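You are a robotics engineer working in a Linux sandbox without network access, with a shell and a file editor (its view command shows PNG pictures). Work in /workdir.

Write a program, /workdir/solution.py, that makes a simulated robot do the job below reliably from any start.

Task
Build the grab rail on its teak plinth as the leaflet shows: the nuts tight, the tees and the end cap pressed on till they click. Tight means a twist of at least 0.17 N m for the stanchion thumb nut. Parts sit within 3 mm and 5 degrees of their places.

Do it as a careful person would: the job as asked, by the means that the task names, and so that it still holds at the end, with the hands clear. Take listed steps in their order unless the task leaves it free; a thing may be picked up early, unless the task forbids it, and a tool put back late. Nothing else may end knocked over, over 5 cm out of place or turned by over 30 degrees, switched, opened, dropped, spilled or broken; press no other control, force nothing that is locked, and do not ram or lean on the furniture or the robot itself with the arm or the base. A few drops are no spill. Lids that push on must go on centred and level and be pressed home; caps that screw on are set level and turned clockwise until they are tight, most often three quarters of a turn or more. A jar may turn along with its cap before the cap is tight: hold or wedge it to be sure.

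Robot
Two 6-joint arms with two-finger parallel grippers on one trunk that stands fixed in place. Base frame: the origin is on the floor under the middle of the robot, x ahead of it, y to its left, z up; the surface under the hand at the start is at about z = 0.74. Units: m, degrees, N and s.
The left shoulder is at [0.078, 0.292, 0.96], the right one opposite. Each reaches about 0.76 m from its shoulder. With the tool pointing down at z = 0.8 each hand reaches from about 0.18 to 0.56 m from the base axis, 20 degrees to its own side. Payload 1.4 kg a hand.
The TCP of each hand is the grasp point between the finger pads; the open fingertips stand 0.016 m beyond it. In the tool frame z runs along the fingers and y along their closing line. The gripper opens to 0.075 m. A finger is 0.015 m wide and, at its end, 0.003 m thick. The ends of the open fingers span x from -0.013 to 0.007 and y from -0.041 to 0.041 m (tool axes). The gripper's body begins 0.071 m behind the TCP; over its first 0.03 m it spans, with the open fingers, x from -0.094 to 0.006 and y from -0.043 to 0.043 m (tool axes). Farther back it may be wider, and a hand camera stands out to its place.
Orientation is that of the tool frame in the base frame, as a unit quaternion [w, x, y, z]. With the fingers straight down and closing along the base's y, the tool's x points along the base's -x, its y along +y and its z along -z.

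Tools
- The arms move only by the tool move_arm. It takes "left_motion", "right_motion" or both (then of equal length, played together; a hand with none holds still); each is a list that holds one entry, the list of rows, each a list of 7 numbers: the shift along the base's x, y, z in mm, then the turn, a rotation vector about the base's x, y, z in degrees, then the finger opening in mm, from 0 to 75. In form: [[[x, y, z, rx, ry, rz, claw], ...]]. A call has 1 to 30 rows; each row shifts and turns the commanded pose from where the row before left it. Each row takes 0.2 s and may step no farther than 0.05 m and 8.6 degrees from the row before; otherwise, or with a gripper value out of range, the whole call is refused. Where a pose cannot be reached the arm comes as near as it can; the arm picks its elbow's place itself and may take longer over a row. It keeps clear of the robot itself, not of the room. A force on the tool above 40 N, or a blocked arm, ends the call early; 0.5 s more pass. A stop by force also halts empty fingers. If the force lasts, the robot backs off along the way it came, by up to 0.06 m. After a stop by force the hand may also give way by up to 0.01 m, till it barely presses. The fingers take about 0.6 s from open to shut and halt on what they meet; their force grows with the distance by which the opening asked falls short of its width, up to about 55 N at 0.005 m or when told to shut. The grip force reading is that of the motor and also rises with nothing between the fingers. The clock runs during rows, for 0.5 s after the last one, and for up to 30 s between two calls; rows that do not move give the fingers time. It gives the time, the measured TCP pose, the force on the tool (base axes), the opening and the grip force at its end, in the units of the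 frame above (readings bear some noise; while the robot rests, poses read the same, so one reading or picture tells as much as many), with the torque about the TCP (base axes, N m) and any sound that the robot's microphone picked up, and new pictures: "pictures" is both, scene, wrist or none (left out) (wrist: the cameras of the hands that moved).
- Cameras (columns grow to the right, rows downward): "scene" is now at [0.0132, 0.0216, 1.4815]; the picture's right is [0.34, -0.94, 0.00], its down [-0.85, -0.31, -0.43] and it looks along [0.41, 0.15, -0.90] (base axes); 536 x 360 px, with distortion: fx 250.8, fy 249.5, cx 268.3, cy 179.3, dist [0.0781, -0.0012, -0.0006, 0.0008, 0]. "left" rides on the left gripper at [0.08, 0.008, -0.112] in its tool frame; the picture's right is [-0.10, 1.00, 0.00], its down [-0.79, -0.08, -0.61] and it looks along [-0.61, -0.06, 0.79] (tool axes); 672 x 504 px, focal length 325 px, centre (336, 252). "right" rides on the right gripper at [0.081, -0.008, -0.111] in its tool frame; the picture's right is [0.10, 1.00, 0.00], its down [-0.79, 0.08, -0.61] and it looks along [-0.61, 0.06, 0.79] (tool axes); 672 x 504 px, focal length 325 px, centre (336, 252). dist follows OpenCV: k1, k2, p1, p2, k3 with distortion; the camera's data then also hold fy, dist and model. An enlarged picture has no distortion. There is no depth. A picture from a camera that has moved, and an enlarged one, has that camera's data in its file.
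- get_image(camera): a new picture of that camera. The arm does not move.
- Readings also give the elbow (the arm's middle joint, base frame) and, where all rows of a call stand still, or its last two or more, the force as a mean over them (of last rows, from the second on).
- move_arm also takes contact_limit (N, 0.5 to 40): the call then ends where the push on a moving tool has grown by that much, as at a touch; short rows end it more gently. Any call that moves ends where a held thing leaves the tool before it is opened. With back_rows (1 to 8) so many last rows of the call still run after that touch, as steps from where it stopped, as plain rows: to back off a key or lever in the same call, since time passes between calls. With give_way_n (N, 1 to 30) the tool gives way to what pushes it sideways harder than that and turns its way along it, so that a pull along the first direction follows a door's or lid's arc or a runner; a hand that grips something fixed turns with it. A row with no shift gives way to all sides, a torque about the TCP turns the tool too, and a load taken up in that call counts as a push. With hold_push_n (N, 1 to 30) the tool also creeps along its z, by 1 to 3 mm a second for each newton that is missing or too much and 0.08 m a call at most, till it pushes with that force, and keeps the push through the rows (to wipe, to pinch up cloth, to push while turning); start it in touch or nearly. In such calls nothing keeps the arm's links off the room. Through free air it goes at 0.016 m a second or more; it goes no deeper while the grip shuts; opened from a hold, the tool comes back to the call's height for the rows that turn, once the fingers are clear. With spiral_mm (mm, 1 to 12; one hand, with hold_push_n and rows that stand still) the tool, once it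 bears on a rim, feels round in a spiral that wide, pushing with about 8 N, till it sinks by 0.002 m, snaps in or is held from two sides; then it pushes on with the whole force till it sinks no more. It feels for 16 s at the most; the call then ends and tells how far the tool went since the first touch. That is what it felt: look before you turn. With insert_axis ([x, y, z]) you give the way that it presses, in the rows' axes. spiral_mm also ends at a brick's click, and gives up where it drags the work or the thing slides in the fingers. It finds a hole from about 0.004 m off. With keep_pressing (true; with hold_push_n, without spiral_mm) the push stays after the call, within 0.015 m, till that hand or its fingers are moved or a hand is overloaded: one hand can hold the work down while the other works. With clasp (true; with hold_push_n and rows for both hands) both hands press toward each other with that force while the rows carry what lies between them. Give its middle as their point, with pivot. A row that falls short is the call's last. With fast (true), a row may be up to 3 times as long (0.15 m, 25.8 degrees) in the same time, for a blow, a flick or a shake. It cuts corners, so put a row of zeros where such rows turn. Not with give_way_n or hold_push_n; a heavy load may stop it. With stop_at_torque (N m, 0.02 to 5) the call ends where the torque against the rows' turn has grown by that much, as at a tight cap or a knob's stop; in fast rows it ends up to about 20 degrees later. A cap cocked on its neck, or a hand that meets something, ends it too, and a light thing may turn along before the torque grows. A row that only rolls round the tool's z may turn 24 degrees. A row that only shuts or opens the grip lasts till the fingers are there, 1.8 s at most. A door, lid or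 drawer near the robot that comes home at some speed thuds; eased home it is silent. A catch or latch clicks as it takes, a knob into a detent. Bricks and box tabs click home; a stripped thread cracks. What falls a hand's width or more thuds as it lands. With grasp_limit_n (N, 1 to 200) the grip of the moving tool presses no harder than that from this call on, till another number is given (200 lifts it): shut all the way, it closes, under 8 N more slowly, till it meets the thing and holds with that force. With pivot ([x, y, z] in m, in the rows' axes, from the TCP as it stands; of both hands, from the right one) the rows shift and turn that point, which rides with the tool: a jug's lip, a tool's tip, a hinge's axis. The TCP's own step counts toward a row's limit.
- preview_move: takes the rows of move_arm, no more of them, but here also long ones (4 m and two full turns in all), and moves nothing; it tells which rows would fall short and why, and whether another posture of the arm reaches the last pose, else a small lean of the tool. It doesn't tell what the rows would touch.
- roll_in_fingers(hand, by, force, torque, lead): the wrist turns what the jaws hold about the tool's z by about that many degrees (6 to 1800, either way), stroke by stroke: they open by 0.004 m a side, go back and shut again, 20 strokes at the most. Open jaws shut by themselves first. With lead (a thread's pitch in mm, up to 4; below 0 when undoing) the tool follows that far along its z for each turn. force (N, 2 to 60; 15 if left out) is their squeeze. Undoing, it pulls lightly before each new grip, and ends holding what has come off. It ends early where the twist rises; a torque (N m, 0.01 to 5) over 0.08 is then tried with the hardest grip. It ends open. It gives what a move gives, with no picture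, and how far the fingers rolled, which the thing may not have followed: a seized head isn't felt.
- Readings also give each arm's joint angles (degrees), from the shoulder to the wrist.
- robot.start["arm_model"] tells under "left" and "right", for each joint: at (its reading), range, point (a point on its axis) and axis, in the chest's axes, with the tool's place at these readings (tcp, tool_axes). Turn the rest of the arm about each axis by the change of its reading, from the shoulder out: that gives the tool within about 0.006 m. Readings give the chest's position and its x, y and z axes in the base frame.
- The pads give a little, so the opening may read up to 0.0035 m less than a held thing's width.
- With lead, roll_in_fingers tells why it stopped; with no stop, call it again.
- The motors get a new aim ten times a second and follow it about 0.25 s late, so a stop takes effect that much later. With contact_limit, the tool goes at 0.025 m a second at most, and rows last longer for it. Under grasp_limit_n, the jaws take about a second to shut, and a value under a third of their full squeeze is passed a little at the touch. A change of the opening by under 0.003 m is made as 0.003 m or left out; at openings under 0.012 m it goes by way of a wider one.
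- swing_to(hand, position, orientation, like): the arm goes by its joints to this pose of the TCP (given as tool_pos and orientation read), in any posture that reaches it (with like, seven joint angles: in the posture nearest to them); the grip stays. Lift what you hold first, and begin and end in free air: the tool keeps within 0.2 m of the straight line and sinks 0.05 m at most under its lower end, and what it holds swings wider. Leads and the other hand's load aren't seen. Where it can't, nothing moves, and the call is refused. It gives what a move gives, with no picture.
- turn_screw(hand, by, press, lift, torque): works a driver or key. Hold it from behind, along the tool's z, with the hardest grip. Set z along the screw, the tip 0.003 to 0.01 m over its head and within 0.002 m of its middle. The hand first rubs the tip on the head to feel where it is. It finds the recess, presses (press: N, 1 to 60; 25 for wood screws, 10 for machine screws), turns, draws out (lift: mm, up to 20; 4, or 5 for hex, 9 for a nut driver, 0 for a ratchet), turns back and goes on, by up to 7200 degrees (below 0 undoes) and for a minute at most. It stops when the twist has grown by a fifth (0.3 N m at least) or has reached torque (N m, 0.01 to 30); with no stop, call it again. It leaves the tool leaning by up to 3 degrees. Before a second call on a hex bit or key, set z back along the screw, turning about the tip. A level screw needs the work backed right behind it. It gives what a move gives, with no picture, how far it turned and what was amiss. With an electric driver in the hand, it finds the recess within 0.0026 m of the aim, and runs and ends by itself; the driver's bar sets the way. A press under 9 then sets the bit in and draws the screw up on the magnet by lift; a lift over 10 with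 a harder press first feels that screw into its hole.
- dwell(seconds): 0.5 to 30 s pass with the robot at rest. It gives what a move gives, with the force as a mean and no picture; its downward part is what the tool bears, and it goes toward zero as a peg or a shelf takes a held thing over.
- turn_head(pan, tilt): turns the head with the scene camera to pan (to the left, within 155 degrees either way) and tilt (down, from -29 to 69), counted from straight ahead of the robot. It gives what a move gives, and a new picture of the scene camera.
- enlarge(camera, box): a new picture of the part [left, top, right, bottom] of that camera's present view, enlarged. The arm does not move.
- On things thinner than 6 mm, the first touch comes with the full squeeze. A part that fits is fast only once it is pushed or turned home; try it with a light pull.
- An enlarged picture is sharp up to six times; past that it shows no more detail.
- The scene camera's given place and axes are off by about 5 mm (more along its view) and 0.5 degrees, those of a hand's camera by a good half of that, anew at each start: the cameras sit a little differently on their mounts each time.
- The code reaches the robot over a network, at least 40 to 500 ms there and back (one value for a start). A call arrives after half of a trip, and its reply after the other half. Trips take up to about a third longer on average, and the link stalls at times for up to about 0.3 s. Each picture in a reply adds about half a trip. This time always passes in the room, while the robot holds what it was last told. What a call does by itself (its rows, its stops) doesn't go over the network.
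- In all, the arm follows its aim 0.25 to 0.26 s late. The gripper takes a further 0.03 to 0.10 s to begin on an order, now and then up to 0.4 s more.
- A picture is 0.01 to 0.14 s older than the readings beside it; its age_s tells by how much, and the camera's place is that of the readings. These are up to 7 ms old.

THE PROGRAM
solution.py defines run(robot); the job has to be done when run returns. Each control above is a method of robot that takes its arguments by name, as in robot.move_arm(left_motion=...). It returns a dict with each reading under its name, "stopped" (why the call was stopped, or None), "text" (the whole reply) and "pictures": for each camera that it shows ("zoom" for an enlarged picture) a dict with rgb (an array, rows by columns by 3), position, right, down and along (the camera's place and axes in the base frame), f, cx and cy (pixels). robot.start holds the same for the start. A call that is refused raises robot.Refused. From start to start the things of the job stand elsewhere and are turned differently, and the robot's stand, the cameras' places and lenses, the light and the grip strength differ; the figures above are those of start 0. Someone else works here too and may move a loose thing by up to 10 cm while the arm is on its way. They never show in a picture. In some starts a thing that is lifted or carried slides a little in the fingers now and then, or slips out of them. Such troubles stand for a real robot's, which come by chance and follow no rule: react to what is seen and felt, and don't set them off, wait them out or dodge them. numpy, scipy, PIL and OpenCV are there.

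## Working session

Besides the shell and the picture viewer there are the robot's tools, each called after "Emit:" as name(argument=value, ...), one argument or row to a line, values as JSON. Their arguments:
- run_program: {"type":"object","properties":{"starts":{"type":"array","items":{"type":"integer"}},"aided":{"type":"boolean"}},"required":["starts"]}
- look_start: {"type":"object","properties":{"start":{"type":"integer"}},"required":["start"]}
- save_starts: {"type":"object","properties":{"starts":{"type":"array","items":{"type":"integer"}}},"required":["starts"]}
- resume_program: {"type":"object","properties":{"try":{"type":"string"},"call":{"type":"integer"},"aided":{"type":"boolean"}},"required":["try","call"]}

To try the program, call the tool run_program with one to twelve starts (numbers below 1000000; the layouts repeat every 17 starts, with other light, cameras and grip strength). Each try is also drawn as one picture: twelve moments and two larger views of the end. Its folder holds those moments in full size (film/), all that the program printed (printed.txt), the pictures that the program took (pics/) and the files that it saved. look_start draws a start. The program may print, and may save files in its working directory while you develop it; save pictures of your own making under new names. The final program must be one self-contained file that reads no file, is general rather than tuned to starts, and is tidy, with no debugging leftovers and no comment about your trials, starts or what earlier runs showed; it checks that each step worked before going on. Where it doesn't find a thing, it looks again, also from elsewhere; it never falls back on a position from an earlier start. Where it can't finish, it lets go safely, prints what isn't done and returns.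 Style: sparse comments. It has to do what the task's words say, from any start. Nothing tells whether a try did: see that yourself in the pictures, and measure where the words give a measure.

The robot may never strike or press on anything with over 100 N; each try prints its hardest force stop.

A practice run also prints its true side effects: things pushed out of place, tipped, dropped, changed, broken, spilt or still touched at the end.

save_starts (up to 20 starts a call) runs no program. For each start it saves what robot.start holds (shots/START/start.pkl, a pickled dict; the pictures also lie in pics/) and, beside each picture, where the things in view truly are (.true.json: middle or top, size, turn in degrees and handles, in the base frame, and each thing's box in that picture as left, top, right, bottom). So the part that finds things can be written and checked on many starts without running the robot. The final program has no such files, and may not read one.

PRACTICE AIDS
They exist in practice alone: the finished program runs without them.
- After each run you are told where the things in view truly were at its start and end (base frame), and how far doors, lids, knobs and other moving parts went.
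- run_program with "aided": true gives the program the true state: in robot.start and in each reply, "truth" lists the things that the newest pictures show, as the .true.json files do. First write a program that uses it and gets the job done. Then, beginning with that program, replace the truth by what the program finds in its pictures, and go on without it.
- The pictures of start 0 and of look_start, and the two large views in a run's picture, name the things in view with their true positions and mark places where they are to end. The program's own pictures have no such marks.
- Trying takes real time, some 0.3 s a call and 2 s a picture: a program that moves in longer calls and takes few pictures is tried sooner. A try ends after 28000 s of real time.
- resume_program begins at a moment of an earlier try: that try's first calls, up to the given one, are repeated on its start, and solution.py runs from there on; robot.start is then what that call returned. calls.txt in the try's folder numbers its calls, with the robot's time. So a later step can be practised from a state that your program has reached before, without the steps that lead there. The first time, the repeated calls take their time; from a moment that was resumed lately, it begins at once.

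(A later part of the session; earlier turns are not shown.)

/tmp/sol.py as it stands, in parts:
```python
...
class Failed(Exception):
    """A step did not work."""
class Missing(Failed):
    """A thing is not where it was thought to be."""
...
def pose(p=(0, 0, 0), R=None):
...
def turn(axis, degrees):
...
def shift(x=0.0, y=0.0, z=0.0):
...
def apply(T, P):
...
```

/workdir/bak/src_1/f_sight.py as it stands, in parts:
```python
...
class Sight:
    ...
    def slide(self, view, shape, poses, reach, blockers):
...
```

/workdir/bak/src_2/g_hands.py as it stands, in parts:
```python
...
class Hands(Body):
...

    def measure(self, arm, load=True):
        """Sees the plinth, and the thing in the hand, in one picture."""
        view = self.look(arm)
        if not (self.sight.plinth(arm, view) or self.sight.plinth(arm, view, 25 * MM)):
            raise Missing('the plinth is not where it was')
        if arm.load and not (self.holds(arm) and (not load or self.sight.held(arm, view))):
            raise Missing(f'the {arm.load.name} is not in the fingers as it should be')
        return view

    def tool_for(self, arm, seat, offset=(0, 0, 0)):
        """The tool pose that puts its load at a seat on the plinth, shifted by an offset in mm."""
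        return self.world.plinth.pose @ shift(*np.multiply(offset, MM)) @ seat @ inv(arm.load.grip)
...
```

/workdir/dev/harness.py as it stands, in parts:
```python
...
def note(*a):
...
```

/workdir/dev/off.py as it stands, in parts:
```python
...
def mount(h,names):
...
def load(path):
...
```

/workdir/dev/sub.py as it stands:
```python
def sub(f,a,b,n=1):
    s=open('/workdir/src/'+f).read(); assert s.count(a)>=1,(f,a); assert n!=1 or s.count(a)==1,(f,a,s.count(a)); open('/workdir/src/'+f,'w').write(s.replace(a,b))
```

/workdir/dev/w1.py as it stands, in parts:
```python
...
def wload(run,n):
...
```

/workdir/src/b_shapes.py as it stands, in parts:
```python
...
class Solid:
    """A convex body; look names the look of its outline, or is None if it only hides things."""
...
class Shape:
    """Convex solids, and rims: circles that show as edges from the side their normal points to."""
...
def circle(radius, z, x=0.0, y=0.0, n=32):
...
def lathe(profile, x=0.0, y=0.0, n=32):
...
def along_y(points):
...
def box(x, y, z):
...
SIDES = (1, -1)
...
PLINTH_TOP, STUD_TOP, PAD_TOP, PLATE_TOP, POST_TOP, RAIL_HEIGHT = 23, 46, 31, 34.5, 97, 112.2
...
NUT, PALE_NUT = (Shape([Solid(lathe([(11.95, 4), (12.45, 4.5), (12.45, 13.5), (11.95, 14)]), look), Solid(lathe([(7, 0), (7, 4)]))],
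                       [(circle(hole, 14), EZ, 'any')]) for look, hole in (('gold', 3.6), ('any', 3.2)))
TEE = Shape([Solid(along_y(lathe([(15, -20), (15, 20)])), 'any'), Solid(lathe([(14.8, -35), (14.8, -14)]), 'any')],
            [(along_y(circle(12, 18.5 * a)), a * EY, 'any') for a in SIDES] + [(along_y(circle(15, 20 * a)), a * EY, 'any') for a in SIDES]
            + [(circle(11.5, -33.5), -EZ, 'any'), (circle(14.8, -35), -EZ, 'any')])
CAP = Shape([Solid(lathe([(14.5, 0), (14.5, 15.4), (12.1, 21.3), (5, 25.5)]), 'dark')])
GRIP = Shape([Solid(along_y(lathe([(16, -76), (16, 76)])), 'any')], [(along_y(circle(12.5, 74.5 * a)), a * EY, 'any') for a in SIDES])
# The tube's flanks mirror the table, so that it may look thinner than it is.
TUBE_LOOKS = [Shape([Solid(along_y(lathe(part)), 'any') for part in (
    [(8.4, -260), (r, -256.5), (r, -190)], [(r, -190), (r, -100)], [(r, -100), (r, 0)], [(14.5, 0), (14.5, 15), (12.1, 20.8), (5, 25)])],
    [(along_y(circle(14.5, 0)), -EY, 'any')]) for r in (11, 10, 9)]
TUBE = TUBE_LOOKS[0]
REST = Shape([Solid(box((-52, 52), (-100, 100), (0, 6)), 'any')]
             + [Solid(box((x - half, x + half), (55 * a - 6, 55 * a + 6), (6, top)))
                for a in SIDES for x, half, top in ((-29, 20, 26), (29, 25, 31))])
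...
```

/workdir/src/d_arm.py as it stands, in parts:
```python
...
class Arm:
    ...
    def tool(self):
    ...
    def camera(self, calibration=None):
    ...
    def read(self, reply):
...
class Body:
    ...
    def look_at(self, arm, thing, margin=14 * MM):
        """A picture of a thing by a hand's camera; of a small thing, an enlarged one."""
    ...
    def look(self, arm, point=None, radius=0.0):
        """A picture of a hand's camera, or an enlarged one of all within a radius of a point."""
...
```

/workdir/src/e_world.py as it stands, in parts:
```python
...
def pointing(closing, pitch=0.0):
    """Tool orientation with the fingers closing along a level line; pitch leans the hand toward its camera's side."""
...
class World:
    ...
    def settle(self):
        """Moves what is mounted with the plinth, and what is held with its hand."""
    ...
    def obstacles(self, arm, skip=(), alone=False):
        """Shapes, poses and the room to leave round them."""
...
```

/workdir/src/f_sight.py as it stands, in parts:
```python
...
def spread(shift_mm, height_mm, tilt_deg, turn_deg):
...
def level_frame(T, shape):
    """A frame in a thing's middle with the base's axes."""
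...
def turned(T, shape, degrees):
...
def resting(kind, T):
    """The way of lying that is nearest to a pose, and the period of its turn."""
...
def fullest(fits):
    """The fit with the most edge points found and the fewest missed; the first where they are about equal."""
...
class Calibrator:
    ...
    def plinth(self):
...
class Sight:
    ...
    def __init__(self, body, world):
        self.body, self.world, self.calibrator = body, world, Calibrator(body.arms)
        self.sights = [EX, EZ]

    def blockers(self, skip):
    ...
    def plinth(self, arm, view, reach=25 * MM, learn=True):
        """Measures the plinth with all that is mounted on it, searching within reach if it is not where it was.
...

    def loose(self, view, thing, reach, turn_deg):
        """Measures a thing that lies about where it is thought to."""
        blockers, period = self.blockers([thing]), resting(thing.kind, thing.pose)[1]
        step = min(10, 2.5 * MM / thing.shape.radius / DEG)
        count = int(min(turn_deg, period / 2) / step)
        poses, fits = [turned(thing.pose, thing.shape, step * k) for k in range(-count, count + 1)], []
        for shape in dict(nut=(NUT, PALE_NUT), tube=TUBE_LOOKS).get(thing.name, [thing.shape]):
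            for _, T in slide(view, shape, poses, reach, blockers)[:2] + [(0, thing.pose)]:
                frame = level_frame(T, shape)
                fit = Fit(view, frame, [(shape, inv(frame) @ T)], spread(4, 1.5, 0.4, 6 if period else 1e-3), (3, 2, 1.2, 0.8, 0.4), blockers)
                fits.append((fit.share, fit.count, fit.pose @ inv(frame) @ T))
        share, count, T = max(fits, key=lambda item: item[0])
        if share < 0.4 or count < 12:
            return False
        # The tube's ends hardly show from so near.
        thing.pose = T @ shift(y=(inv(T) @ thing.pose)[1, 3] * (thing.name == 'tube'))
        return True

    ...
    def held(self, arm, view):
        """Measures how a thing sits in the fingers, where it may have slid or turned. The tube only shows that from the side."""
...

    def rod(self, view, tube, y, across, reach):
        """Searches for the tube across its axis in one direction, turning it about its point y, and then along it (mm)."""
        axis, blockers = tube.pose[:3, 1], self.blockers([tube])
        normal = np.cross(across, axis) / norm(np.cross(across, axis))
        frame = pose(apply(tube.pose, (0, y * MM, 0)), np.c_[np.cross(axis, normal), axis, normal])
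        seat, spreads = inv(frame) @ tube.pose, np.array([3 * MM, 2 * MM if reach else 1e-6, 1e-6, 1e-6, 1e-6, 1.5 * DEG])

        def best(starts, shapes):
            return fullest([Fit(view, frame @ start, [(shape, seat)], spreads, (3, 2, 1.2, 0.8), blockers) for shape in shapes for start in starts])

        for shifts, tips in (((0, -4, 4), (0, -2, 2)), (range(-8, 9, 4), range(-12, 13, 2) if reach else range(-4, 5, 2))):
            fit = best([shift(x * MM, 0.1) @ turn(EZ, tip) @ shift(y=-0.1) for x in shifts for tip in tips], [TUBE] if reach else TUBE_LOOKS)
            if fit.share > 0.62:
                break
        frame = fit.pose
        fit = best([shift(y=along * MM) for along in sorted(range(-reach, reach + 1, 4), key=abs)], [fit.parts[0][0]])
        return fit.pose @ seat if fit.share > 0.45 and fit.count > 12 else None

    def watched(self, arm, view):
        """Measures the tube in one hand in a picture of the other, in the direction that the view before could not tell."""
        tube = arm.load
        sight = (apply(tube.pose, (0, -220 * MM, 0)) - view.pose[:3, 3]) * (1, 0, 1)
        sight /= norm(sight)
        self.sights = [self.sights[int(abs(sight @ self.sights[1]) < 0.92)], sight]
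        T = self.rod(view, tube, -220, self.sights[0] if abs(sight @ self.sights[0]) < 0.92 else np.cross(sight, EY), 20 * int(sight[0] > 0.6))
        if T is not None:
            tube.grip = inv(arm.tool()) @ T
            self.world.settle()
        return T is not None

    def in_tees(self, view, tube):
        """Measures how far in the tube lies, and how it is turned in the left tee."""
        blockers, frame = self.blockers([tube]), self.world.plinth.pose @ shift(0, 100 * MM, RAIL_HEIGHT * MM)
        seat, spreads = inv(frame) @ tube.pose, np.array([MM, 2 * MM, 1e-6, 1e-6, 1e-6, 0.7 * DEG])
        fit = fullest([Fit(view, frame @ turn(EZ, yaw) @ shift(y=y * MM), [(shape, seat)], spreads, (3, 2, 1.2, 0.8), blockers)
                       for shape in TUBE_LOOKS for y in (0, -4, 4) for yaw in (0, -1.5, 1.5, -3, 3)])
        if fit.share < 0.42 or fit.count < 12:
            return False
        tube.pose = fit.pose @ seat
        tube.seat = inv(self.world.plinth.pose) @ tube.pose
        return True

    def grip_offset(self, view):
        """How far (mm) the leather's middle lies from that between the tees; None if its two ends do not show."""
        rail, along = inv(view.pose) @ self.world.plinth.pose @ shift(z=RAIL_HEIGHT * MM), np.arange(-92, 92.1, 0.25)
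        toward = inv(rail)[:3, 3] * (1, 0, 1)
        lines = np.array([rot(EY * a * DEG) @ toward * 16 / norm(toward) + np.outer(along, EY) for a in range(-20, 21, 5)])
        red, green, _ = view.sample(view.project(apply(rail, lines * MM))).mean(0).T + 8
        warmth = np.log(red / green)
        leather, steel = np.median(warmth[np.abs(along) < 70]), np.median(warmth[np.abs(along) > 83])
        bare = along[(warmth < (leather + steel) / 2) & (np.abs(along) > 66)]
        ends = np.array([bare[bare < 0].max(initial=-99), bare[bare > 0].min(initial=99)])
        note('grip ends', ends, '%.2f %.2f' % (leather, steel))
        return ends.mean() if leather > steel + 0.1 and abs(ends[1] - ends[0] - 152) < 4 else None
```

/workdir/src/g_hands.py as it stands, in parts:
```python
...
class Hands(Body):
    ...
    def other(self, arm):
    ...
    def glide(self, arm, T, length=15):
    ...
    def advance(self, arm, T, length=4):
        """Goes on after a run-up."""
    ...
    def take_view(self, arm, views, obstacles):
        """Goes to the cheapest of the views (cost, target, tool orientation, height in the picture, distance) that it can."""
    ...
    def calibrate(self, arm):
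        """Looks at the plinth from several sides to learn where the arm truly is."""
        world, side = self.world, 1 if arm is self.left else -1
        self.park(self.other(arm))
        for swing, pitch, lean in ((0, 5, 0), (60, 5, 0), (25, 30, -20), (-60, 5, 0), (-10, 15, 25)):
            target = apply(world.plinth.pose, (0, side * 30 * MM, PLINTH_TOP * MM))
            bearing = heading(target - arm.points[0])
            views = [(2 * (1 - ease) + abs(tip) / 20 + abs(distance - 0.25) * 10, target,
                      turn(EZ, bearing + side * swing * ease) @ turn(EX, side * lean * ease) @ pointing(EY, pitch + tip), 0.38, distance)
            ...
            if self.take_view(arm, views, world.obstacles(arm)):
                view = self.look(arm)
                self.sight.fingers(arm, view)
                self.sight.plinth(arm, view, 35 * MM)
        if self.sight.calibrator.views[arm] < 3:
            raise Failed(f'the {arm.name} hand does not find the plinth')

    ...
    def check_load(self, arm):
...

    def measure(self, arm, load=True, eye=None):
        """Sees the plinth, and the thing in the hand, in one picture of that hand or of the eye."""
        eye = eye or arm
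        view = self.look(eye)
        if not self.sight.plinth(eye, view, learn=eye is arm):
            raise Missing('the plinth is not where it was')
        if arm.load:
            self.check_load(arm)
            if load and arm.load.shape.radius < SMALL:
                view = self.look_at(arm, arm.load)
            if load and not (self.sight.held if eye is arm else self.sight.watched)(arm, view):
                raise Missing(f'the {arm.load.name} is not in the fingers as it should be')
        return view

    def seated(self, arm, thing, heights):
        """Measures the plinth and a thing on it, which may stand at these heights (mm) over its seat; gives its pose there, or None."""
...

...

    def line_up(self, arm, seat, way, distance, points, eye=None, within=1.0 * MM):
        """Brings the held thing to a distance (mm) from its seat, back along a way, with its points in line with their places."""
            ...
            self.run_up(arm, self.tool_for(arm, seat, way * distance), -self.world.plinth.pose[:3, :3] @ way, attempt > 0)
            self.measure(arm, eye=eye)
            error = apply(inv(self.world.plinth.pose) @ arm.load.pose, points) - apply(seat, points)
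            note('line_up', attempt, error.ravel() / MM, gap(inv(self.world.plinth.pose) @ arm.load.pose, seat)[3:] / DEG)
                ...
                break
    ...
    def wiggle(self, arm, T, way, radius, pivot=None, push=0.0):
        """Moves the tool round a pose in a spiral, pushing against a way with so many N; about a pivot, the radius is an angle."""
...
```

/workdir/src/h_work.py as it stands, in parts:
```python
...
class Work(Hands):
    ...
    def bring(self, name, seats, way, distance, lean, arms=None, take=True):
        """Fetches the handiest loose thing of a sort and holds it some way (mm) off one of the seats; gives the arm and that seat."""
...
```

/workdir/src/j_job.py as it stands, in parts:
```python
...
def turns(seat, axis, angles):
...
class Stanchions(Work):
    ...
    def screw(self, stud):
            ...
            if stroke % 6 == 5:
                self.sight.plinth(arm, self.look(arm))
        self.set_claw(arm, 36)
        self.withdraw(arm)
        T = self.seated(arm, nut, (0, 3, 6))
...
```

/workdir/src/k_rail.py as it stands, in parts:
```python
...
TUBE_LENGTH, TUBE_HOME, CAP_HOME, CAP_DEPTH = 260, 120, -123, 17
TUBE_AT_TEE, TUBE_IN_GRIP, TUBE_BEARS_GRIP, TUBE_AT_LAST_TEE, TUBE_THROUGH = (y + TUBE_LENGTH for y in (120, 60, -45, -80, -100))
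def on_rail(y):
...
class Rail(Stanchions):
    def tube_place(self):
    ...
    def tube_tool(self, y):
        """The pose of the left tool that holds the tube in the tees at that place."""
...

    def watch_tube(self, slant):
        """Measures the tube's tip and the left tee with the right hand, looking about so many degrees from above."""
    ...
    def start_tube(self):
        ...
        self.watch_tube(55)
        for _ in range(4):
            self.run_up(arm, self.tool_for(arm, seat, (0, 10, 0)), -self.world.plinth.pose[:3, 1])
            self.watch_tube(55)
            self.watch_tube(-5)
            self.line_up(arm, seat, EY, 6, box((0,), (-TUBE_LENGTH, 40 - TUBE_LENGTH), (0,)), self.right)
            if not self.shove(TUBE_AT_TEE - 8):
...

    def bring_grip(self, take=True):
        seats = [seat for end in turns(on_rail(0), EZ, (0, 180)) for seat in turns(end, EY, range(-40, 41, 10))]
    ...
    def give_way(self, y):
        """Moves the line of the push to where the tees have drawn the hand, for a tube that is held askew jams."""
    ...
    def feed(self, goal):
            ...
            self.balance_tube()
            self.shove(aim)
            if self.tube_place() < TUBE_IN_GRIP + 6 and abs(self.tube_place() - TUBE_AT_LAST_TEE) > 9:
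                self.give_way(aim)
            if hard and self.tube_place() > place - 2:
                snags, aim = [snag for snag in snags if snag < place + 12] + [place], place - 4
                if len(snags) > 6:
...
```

View /workdir/pics/m.png

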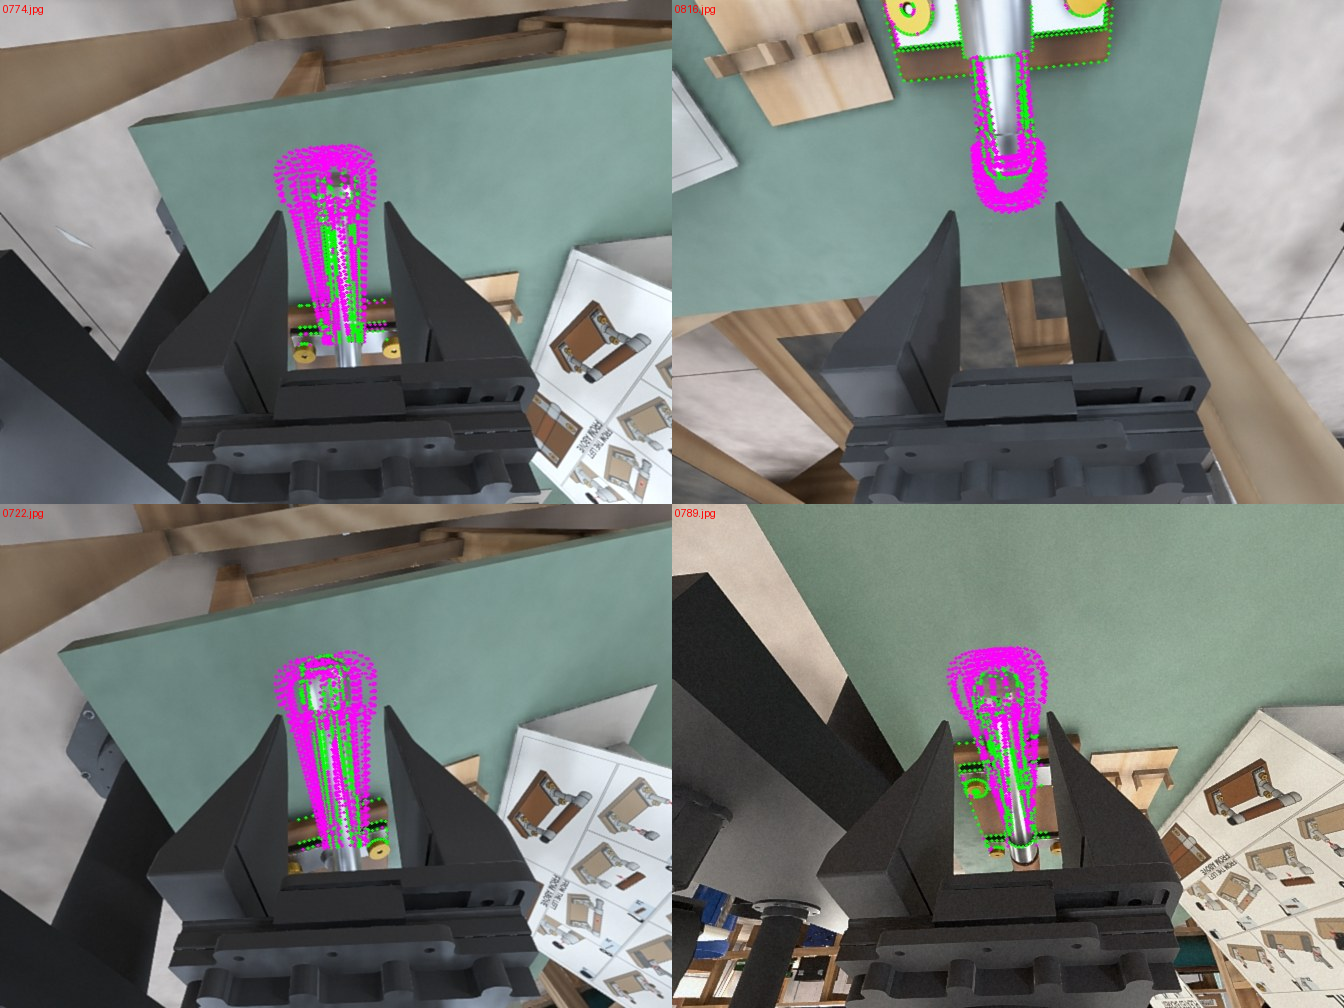

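```bash
cd /workdir; cat > /tmp/e3.py <<'EOF'
exec(open('/workdir/dev/sub.py').read())
sub('b_shapes.py',"""TEE = Shape([Solid(along_y(lathe([(15, -20), (15, 20)])), 'any'), Solid(lathe([(14.8, -35), (14.8, -14)]), 'any')],
            [(along_y(circle(12, 18.5 * a)), a * EY, 'any') for a in SIDES] + [(along_y(circle(15, 20 * a)), a * EY, 'any') for a in SIDES]
            + [(circle(11.5, -33.5), -EZ, 'any'), (circle(14.8, -35), -EZ, 'any')])
""","""TEE = Shape([Solid(along_y(lathe([(14.5, -20.5), (15, -20), (15, 20), (14.5, 20.5)])), 'any'), Solid(lathe([(14.6, -35), (14.6, -14)]), 'any')],
            [(along_y(circle(r, y * a)), a * EY, 'any') for r, y in ((11.8, 18.8), (14.5, 20.5)) for a in SIDES]
            + [(circle(11.5, -33.5), -EZ, 'any'), (circle(14.6, -35), -EZ, 'any')])
""")
sub('b_shapes.py',"""    [(8.4, -260), (r, -256.5), (r, -190)], [(r, -190), (r, -100)], [(r, -100), (r, 0)], [(14.5, 0), (14.5, 15), (12.1, 20.8), (5, 25)])],
    [(along_y(circle(14.5, 0)), -EY, 'any')]) for r in (11, 10, 9)]
""","""    [(8.4, -260), (r - 0.8, -258.6), (r, -256.5), (r, -190)], [(r, -190), (r, -100)], [(r, -100), (r, 0)], DOME)],
    [(along_y(circle(14.5, 0)), -EY, 'any'), (along_y(circle(8.4, -260)), -EY, 'any')]) for r in (11, 10, 9)]
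""")
sub('b_shapes.py',"""CAP = Shape([Solid(lathe([(14.5, 0), (14.5, 15.4), (12.1, 21.3), (5, 25.5)]), 'dark')])
""","""DOME = [(14.5, 0), (14.5, 15.2), (12.1, 21), (5, 25.3)]
CAP = Shape([Solid(lathe(DOME), 'dark')])
""")
s=open('/workdir/src/f_sight.py').read()
a=s.index("    def loose(self"); b=s.index("    def seated(self")
s=s[:a]+'''    def locate(self, view, thing, shapes, poses, reach, spreads):
        """Searches for a thing in its looks within reach of these poses; gives its pose, or None."""
        blockers, fits = self.blockers([thing]), []
        for shape in shapes:
            for _, T in slide(view, shape, poses, reach, blockers)[:2] + [(0, thing.pose)]:
                frame = level_frame(T, shape)
                fit = Fit(view, frame, [(shape, inv(frame) @ T)], spreads, (3, 2, 1.2, 0.8, 0.4), blockers)
                fits.append((fit.share, fit.count, fit.pose @ inv(frame) @ T))
        share, count, T = max(fits, key=lambda item: item[0])
        return T if share > 0.4 and count > 12 else None

    def loose(self, view, thing, reach, turn_deg):
        """Measures a thing that lies about where it is thought to."""
        period, step = resting(thing.kind, thing.pose)[1], min(10, 2.5 * MM / thing.shape.radius / DEG)
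        count = int(min(turn_deg, period / 2) / step)
        poses = [turned(thing.pose, thing.shape, step * k) for k in range(-count, count + 1)]
        shapes = dict(nut=(NUT, PALE_NUT), tube=TUBE_LOOKS).get(thing.name, [thing.shape])
        T = self.locate(view, thing, shapes, poses, reach, spread(4, 1.5, 0.4, 6 if period else 1e-3))
        if T is not None:
            # The tube's ends hardly show from so near.
            thing.pose = T @ shift(y=(inv(T) @ thing.pose)[1, 3] * (thing.name == 'tube'))
        return T is not None

'''+s[b:]
a=s.index("    def rod(self"); b=s.index("    def grip_offset(self")
s=s[:a]+'''    def watched(self, arm, view):
        """Measures the tip of the tube in one hand against the left tee, in an enlarged picture of the other."""
        tube, tee = arm.load, max(self.world.all('tee'), key=lambda tee: tee.pose[1, 3])
        fit = Fit(view, tee.pose, [(TEE, FLAT)], spread(1, 1, 0.3, 1.5), (3, 1.5, 0.8, 0.4), self.blockers([tee]))
        if fit.share > 0.5:
            view.pose = shift(*gap(fit.pose, tee.pose)[:3]) @ view.pose
        frame, blockers = pose(apply(tube.pose, (0, -240 * MM, 0)), self.world.plinth.pose[:3, :3]), self.blockers([tube])
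        part, spreads = [(TUBE, inv(frame) @ tube.pose)], np.array([1, 4, 4, 2, 1e-3, 0.4]) * UNITS

        def best(starts):
            return fullest([Fit(view, start, part, spreads, (3, 1.5, 0.8, 0.4), blockers) for start in starts])

        fit = best([frame])
        if fit.share < 0.62:
            fit = best([frame @ shift(y=130 * MM) @ turn(EX, tip) @ shift(y=-130 * MM) for tip in np.arange(-12, 12.1, 1.5)])
        fit = best([fit.pose @ shift(y=y * MM) for y in sorted(range(-25, 26, 5), key=abs)])
        if fit.share > 0.45 and fit.count > 20:
            tube.grip = inv(arm.tool()) @ fit.pose @ part[0][1]
            self.world.settle()
            return True
        return False

    def in_tees(self, view, tube):
        """Measures where the head of the tube lies that is in the tees."""
        T = self.locate(view, tube, [TUBE_HEAD], [turned(tube.pose, TUBE_HEAD, yaw) for yaw in (0, -3, 3)], 22 * MM, spread(4, 2.5, 0.4, 1))
        if T is not None:
            tube.pose, tube.seat = T, inv(self.world.plinth.pose) @ T
        return T is not None

'''+s[b:]
s=s.replace("        self.sights = [EX, EZ]\n","")
open('/workdir/src/f_sight.py','w').write(s)
sub('b_shapes.py',"TUBE = TUBE_LOOKS[0]\n","""TUBE = TUBE_LOOKS[0]
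TUBE_HEAD = Shape([TUBE.solids[-1], Solid(along_y(lathe([(11, -40), (11, 0)])), 'any'), Solid(along_y(lathe([(11.3, -55), (11.3, -39)])))], TUBE.rims[:1])
""")
sub('g_hands.py',"""    def measure(self, arm, load=True, eye=None):
        \"\"\"Sees the plinth, and the thing in the hand, in one picture of that hand or of the eye.\"\"\"
        eye = eye or arm
        view = self.look(eye)
        if not self.sight.plinth(eye, view, learn=eye is arm):
            raise Missing('the plinth is not where it was')
        if arm.load:
            self.check_load(arm)
            if load and arm.load.shape.radius < SMALL:
                view = self.look_at(arm, arm.load)
            if load and not (self.sight.held if eye is arm else self.sight.watched)(arm, view):
                raise Missing(f'the {arm.load.name} is not in the fingers as it should be')
        return view
""","""    def measure(self, arm, load=True):
        \"\"\"Sees the plinth, and the thing in the hand, with that hand's camera.\"\"\"
        view = self.look(arm)
        if not self.sight.plinth(arm, view):
            raise Missing('the plinth is not where it was')
        if arm.load:
            self.check_load(arm)
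            if load and not self.sight.held(arm, self.look_at(arm, arm.load) if arm.load.shape.radius < SMALL else view):
                raise Missing(f'the {arm.load.name} is not in the fingers as it should be')
        return view
""")
sub('g_hands.py',"def line_up(self, arm, seat, way, distance, points, eye=None, within=1.0 * MM):","def line_up(self, arm, seat, way, distance, points, measure=None, within=1.0 * MM):")
sub('g_hands.py',"            self.measure(arm, eye=eye)\n","            (measure or self.measure)(arm)\n")
s=open('/workdir/src/k_rail.py').read()
a=s.index("    def watch_tube(self"); b=s.index("    def bring_grip(self")
s=s[:a]+'''    def face_tee(self, slant):
        """Turns the right hand's camera on the left tee, looking about so many degrees from above."""
        world, eye, views = self.world, self.right, []
        for swing, pitch, y, distance in itertools.product(range(0, 81, 20), range(-30, 41, 10), (130, 90), (0.19, 0.23, 0.27)):
            R = turn(EZ, swing) @ pointing(EY, pitch)
            sight = R[:3, :3] @ eye.mount[:3, :3] @ (0, -0.35, 0.94)
            cost = abs(math.degrees(math.atan2(sight[0], -sight[2])) - slant) / 10 + 3 * abs(sight[1]) + 15 * distance + (130 - y) / 50
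            views.append((cost, (world.plinth.pose @ on_rail(y))[:3, 3], pose(R=world.plinth.pose[:3, :3]) @ R, 0.37, distance))
        eye.claw = 75
        if not self.take_view(eye, views, world.obstacles(eye)):
            raise Failed('no place from which to watch the tube')

    def watch_tube(self, arm):
        self.check_load(arm)
        view = self.look(self.right)
        if not self.sight.plinth(self.right, view, learn=False):
            raise Missing('the plinth is not where it was')
        close = self.look(self.right, (self.world.plinth.pose @ on_rail(140))[:3, 3], 58 * MM)
        close.pose = view.pose
        if not self.sight.watched(arm, close):
            raise Missing('the tube is not in the fingers as it should be')

    def start_tube(self):
        """Puts the tube's tip into the left tee, while the right hand watches."""
        arm, seat = self.bring('tube', turns(on_rail(TUBE_AT_TEE), EY, range(-40, 41, 10)), EY, 28, 35, [self.left])
        for slant in (55, 35, 65, 20):
            self.face_tee(slant)
            self.watch_tube(arm)
            self.line_up(arm, seat, EY, 14, box((0,), (-TUBE_LENGTH, 40 - TUBE_LENGTH), (0,)), self.watch_tube)
            self.shove(TUBE_AT_TEE + 2)
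            if self.shove(TUBE_AT_TEE - 13) > TUBE_AT_TEE - 7:
                self.wiggle(arm, self.tube_tool(TUBE_AT_TEE - 4), EY, 5 * MM)
            if self.shove(TUBE_AT_TEE - 18) < TUBE_AT_TEE - 9:
                return self.shove(TUBE_AT_TEE - 28)
            self.glide(arm, self.tube_tool(TUBE_AT_TEE + 22), 5)
        raise Failed('the tube does not go into the left tee')

    def shove(self, y):
        """Pushes the tube on toward that place; gives the place that it got to."""
        self.advance(self.left, self.tube_tool(y))
        note('shove', '%.0f %.1f' % (y, self.tube_place()), gap(self.tube_tool(y), self.left.tool()) / UNITS, self.left.force, self.right.force)
        return self.tube_place()

'''+s[b:]
open('/workdir/src/k_rail.py','w').write(s)
sub('k_rail.py',"""        view = self.look(arm)
        self.sight.plinth(arm, view)
        if not self.sight.in_tees(view, tube):
""","""        self.sight.plinth(arm, self.look(arm))
        if not self.sight.in_tees(self.look(arm, tube.pose[:3, 3], 50 * MM), tube):
""")
sub('k_rail.py',"""            self.shove(aim)
            if self.tube_place() < TUBE_IN_GRIP + 6 and abs(self.tube_place() - TUBE_AT_LAST_TEE) > 9:
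                self.give_way(aim)
            if hard and self.tube_place() > place - 2:
""","""            reached = self.shove(aim)
            if reached < TUBE_IN_GRIP + 4 and abs(reached - TUBE_AT_LAST_TEE) > 9:
                self.give_way(aim)
            if hard and reached > place - 2:
""")
EOF
python3 /tmp/e3.py
cat > dev/w2.py <<'EOF'
__name__='x'
exec(open('/workdir/dev/w1.py').read())
np.set_printoptions(precision=1,suppress=True,linewidth=200)
import time
_F=Fit; last=[]
class Fit(_F):
    def __init__(s,*a): super().__init__(*a); last.append(s)
rng=np.random.default_rng(0)
for n in (660,664,689,713):
  for k in range(4):
    h,v,z,T=wload('057_start5',n); w=h.world; tube=h.left.load
    for t in w.things: t.kind=KINDS[t.name]; t.shape=t.kind.shape
    if k: tube.grip=shift(rng.uniform(-12,12)*MM,0,rng.uniform(-4,4)*MM)@turn(EY,rng.uniform(-7,7))@tube.grip
    w.settle(); old=apply(tube.grip,(0,-.26,0))/MM; t0=time.time(); ok=h.sight.watched(h.left,z)
    print(n,ok,'%.2f'%max(f.share for f in last[-11:]),'tip',apply(inv(w.plinth.pose)@tube.pose,(0,-.26,0))/MM-(0,120,RAIL_HEIGHT),'in tool',apply(tube.grip,(0,-.26,0))/MM,tube.grip[:3,1]/DEG,'old',old,'%.1fs'%(time.time()-t0))
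EOF
python3 dev/w2.py; ls runs/056_start7/z*.pkl | tr '\n' ' '
```

```text
660 True 0.82 tip [-2.6 27.3  3.2] in tool [139.1   2.  -20. ] [-56.5   0.1   9.2] old [136.   -0.5 -15.9] 0.4s
660 True 0.57 tip [ 4.   9.8 -1.1] in tool [157.3  -2.8 -16.4] [-56.8   1.8   6.9] old [140.3  -0.5  -2.4] 1.0s
660 True 0.79 tip [-4.1 25.2  4.4] in tool [140.9   3.  -22. ] [-56.3  -1.   10.8] old [122.2  -0.5 -27. ] 0.9s
660 True 0.82 tip [-2.5 27.4  3.1] in tool [139.    1.9 -19.9] [-56.5  -0.    9.4] old [138.4  -0.5 -15.5] 0.4s
664 True 0.80 tip [ 0.9 11.2  1.2] in tool [135.5   0.1 -17. ] [-56.6   0.2   9.1] old [136.2  -0.7 -16.7] 0.4s
664 True 0.70 tip [  7.4 -13.1  -4.2] in tool [160.7  -4.2 -13.4] [-56.9   1.8   6.3] old [147.6  -0.7   2.5] 0.9s
664 True 0.76 tip [-2.2  7.2  4.1] in tool [138.9   2.1 -21.2] [-56.3  -0.6  10.5] old [143.6  -0.7 -28. ] 1.0s
664 True 0.81 tip [ 1.  11.2  1.2] in tool [135.5   0.  -16.9] [-56.5   0.    9.4] old [128.2  -0.7 -15.1] 0.4s
689 True 0.68 tip [ 4.1  8.  -0.1] in tool [138.8   3.1 -24.1] [-56.2  -0.7  11.2] old [138.8   4.4 -26.6] 0.9s
689 True 0.79 tip [ 8.3 13.4 -3.9] in tool [134.4   0.4 -18.2] [-56.6   0.7   8.7] old [136.1   4.4 -11.1] 0.9s
689 True 0.55 tip [ 1.3 -9.1  2.7] in tool [154.9   5.1 -30.5] [-56.   -1.2  12.1] old [128.7   4.4 -30.3] 0.9s
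689 True 0.48 tip [-3.9 -2.1  7.2] in tool [147.    8.4 -35.2] [-55.6  -2.2  13.8] old [137.3   4.4 -44.2] 1.0s
713 True 0.79 tip [ 1.  12.5  1.3] in tool [138.6   1.9 -22.5] [-56.1  -0.6  11.4] old [124.2   0.6 -18.4] 1.0s
713 True 0.78 tip [ 1.9 13.4  0.6] in tool [138.    1.4 -21.4] [-55.9  -1.1  12.3] old [135.    0.6 -21.5] 0.4s
713 True 0.82 tip [ 5.3 -6.6 -2.2] in tool [158.3  -0.6 -21.5] [-56.5   0.6   9.3] old [129.8   0.6  -8.2] 1.0s
713 True 0.76 tip [ 4.1 16.5 -1.5] in tool [135.5  -0.1 -18.2] [-56.3  -0.1  10.5] old [130.2   0.6 -12.4] 1.0s
runs/056_start7/z265.pkl runs/056_start7/z267.pkl runs/056_start7/z269.pkl runs/056_start7/z276.pkl runs/056_start7/z279.pkl runs/056_start7/z282.pkl runs/056_start7/z288.pkl runs/056_start7/z291.pkl runs/056_start7/z293.pkl runs/056_start7/z295.pkl runs/056_start7/z307.pkl runs/056_start7/z309.pkl 
```

```bash
cd /workdir; cat > /tmp/e4.py <<'EOF'
exec(open('/workdir/dev/sub.py').read())
s=open('/workdir/src/f_sight.py').read()
a=s.index("    def watched(self"); b=s.index("    def in_tees(self")
s=s[:a]+'''    def watched(self, arm, view):
        """Measures the tip of the tube in one hand against the left tee, in an enlarged picture of the other.

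        From above it tells how far to the side the tip is; from the side, how high and how far on."""
        tube, tee = arm.load, max(self.world.all('tee'), key=lambda tee: tee.pose[1, 3])
        fit = Fit(view, tee.pose, [(TEE, FLAT)], spread(0.7, 0.7, 0.3, 1.5), (3, 1.5, 0.8, 0.4), self.blockers([tee]))
        if fit.share > 0.5:
            view.pose = shift(*gap(fit.pose, tee.pose)[:3]) @ view.pose
        frame, blockers = pose(apply(tube.pose, (0, -240 * MM, 0)), self.world.plinth.pose[:3, :3]), self.blockers([tube])
        seat, eye = inv(frame) @ tube.pose, apply(inv(frame), view.pose[:3, 3])

        def best(shape, starts, spreads):
            return fullest([Fit(view, start, [(shape, seat)], np.maximum(spreads, 0.01) * UNITS, (3, 1.5, 0.8, 0.4), blockers) for start in starts])

        if abs(eye[0]) < 0.5 * eye[2]:
            fit = best(TUBE, [frame @ shift(x * MM) for x in (0, -3, 3, -6, 6, -9, 9)], (3, 0, 1, 0, 0, 0.4))
        else:
            fit = best(TUBE, [frame], (0, 0, 3, 2, 0, 0))
            if fit.share < 0.62:
                tips = [shift(y=130 * MM) @ turn(EX, tip) @ shift(y=-130 * MM) for tip in np.arange(-12, 12.1, 1.5)]
                fit = best(TUBE, [frame @ tip for tip in tips], (0, 0, 3, 2, 0, 0))
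            tip = best(TUBE_TIP, [fit.pose @ seat @ shift(y=y * MM) @ inv(seat) for y in sorted(range(-24, 25, 4), key=abs)], (0, 3, 1, 0, 0, 0))
            fit = best(TUBE, [tip.pose if tip.share > 0.4 else fit.pose], (0, 2, 2, 1, 0, 0))
        if fit.share < 0.42 or fit.count < 15:
            return False
        tube.grip = inv(arm.tool()) @ fit.pose @ seat
        self.world.settle()
        return True

'''+s[b:]
open('/workdir/src/f_sight.py','w').write(s)
sub('b_shapes.py',"""TUBE_LOOKS = [Shape([Solid(along_y(lathe(part)), 'any') for part in (
    [(8.4, -260), (r - 0.8, -258.6), (r, -256.5), (r, -190)], [(r, -190), (r, -100)], [(r, -100), (r, 0)], DOME)],
""","""TUBE_LOOKS = [Shape([Solid(along_y(lathe(part)), 'any') for part in (
    [(8.4, -260), (r - 0.8, -258.6), (r, -256.5), (r, -250)], [(r, -250), (r, -190)], [(r, -190), (r, -100)], [(r, -100), (r, 0)], DOME)],
""")
sub('b_shapes.py',"TUBE_HEAD = ","TUBE_TIP = Shape([TUBE.solids[0], Solid(TUBE.solids[1].points)], TUBE.rims[1:])\nTUBE_HEAD = ")
sub('k_rail.py',"""        for slant in (55, 35, 65, 20):
            self.face_tee(slant)
            self.watch_tube(arm)
""","""        for _ in range(4):
            for slant in (0, 55):
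                self.face_tee(slant)
                self.watch_tube(arm)
""")
EOF
python3 /tmp/e4.py
cat > dev/w2.py <<'EOF'
__name__='x'
exec(open('/workdir/dev/w1.py').read())
np.set_printoptions(precision=1,suppress=True,linewidth=200)
import time
_F=Fit; last=[]
class Fit(_F):
    def __init__(s,*a): super().__init__(*a); last.append(s)
rng=np.random.default_rng(0)
for pair in ((667,660),(667,664),(692,689),(716,713)):
  for k in range(4):
    G=wload('057_start5',660)[0].left.load.grip
    if k: G=shift(rng.uniform(-12,12)*MM,rng.uniform(-4,4)*MM,rng.uniform(-4,4)*MM)@turn(EY,rng.uniform(-7,7))@G
    old=apply(G,(0,-.26,0))/MM
    for n in pair:
        h,v,z,T=wload('057_start5',n); w=h.world; tube=h.left.load; tube.grip=G
        for t in w.things: t.kind=KINDS[t.name]; t.shape=t.kind.shape
        w.settle();  t0=time.time(); ok=h.sight.watched(h.left,z); G=tube.grip; mid=mid if n==pair[1] else (ok,apply(G,(0,-.26,0))/MM)
    print(n,ok,'%.2f'%last[-1].share,'tip',apply(inv(w.plinth.pose)@tube.pose,(0,-.26,0))/MM-(0,120,RAIL_HEIGHT),'in tool',apply(tube.grip,(0,-.26,0))/MM,tube.grip[:3,1]/DEG,'old',old,*mid,'%.1fs'%(time.time()-t0))
EOF
python3 dev/w2.py; python3 dev/z3.py 056_start7 288 291 293 295 307 309
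```

```text
660 True 0.65 tip [-0.2 30.4  0.8] in tool [136.4   0.5 -16.5] [-56.6  -0.    9.1] old [136.   -0.5 -15.9] True [135.9   0.5 -16.6] 0.2s
660 True 0.50 tip [ 3.9 34.3 -1.3] in tool [133.2  -2.7 -12.6] [-56.8   1.8   7.5] old [140.3  -2.3  -3.4] True [140.1   0.6  -4.3] 0.9s
660 True 0.68 tip [-1.2 29.2  1.8] in tool [137.5   1.1 -17.9] [-56.4  -0.6   9.9] old [142.5   2.8 -22.6] True [142.6  -0.  -22.1] 0.9s
660 True 0.49 tip [ 3.7 34.1 -1.1] in tool [133.3  -2.6 -12.9] [-56.7   1.5   7.9] old [138.    3.    3.2] True [138.    3.3   3.1] 0.9s
664 True 0.82 tip [ 0.7 10.9  1.4] in tool [135.8   0.2 -17.3] [-56.5   0.1   9.3] old [136.   -0.5 -15.9] True [135.9   0.5 -16.6] 0.2s
664 True 0.70 tip [ 4.5 15.9 -2. ] in tool [131.5  -2.3 -12.1] [-56.8   1.2   7.4] old [145.5  -4.2  -3.2] True [145.2   0.5  -4.9] 0.8s
664 True 0.72 tip [ 1.7 12.2  0.6] in tool [134.6  -0.5 -15.9] [-56.6   0.4   8.8] old [145.   -0.1 -14.9] True [145.    0.3 -15.1] 0.2s
664 True 0.71 tip [ 2.7 13.2 -0.3] in tool [133.9  -1.1 -14.7] [-56.4  -0.4  10.2] old [124.1  -3.5 -19.4] False [124.1  -3.5 -19.4] 0.8s
689 True 0.88 tip [ 9.  14.1 -4.6] in tool [133.8  -0.1 -17.2] [-56.5   0.1   9.8] old [136.   -0.5 -15.9] True [135.9   0.2 -16.6] 0.2s
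689 True 0.73 tip [ 5.9  9.9 -1.6] in tool [137.3   1.9 -21.6] [-56.   -1.3  12.2] old [136.   -1.4 -27.8] True [136.   -0.3 -27.7] 0.8s
689 True 0.78 tip [10.5 15.9 -5.8] in tool [132.4  -1.1 -15.2] [-56.6   0.5   9.2] old [140.9   0.8 -10.7] True [140.9   1.  -10.3] 0.8s
689 True 0.81 tip [ 9.9 15.3 -5.3] in tool [132.8  -0.7 -15.9] [-56.6   0.8   8.6] old [127.9   1.3  -9.4] False [127.9   1.3  -9.4] 0.8s
713 True 0.74 tip [ 4.4 17.  -1.8] in tool [135.1  -0.3 -17.7] [-56.4   0.2  10. ] old [136.   -0.5 -15.9] True [135.9   0.  -16.8] 0.2s
713 True 0.69 tip [ 6.2 19.2 -3.3] in tool [133.3  -1.5 -15.3] [-56.5   0.5   9.5] old [136.2   2.7  -7.7] True [136.3   1.6  -7.1] 0.8s
713 True 0.68 tip [ 6.8 20.  -3.8] in tool [132.6  -1.9 -14.5] [-56.6   0.9   8.8] old [138.3  -1.9  -9.7] True [138.1  -0.4 -10.4] 0.8s
713 True 0.85 tip [ 3.3 15.5 -0.8] in tool [136.3   0.4 -19.3] [-56.3  -0.1  10.5] old [132.9   2.7 -22.2] True [133.2  -0.4 -20.8] 0.2s
288 share 0.76 z 41.686644147476024 [-0.22  0.1   0.11 -1.93 -0.86 -0.51] [0.15 0.09 0.26 0.65 0.72 1.58] [-5.06  2.7   0.68]
291 share 0.71 z 13.6392019865903 [-0.07  0.09  0.01  1.22  0.84 -0.51] [0.07 0.08 0.31 0.8  0.65 0.2 ] [-11.8    5.13  -1.21]
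293 share 0.59 z 14.33324504672495 [-0.24  0.03  0.24  0.83  1.6  -0.38] [0.08 0.08 0.28 0.81 0.67 0.19] [-11.81   7.92  -0.65]
295 share 0.59 z 8.574439681137024 [ 0.11  0.06 -0.47 -0.25 -0.88  0.24] [0.06 0.05 0.26 0.49 0.52 0.18] [-11.84   7.37  -6.39]
307 share 0.62 z 32.60577886747162 [ 0.15 -0.02 -0.2  -0.23 -0.14 -0.13] [0.2  0.11 0.44 0.17 0.26 0.22] [-9.88  8.02 -2.39]
309 share 0.56 z 30.861992866323963 [ 2.08  1.04 -3.12 -0.95  1.9   0.28] [0.11 0.07 0.17 0.14 0.23 0.18] [-8.36  8.51 -4.13]
```

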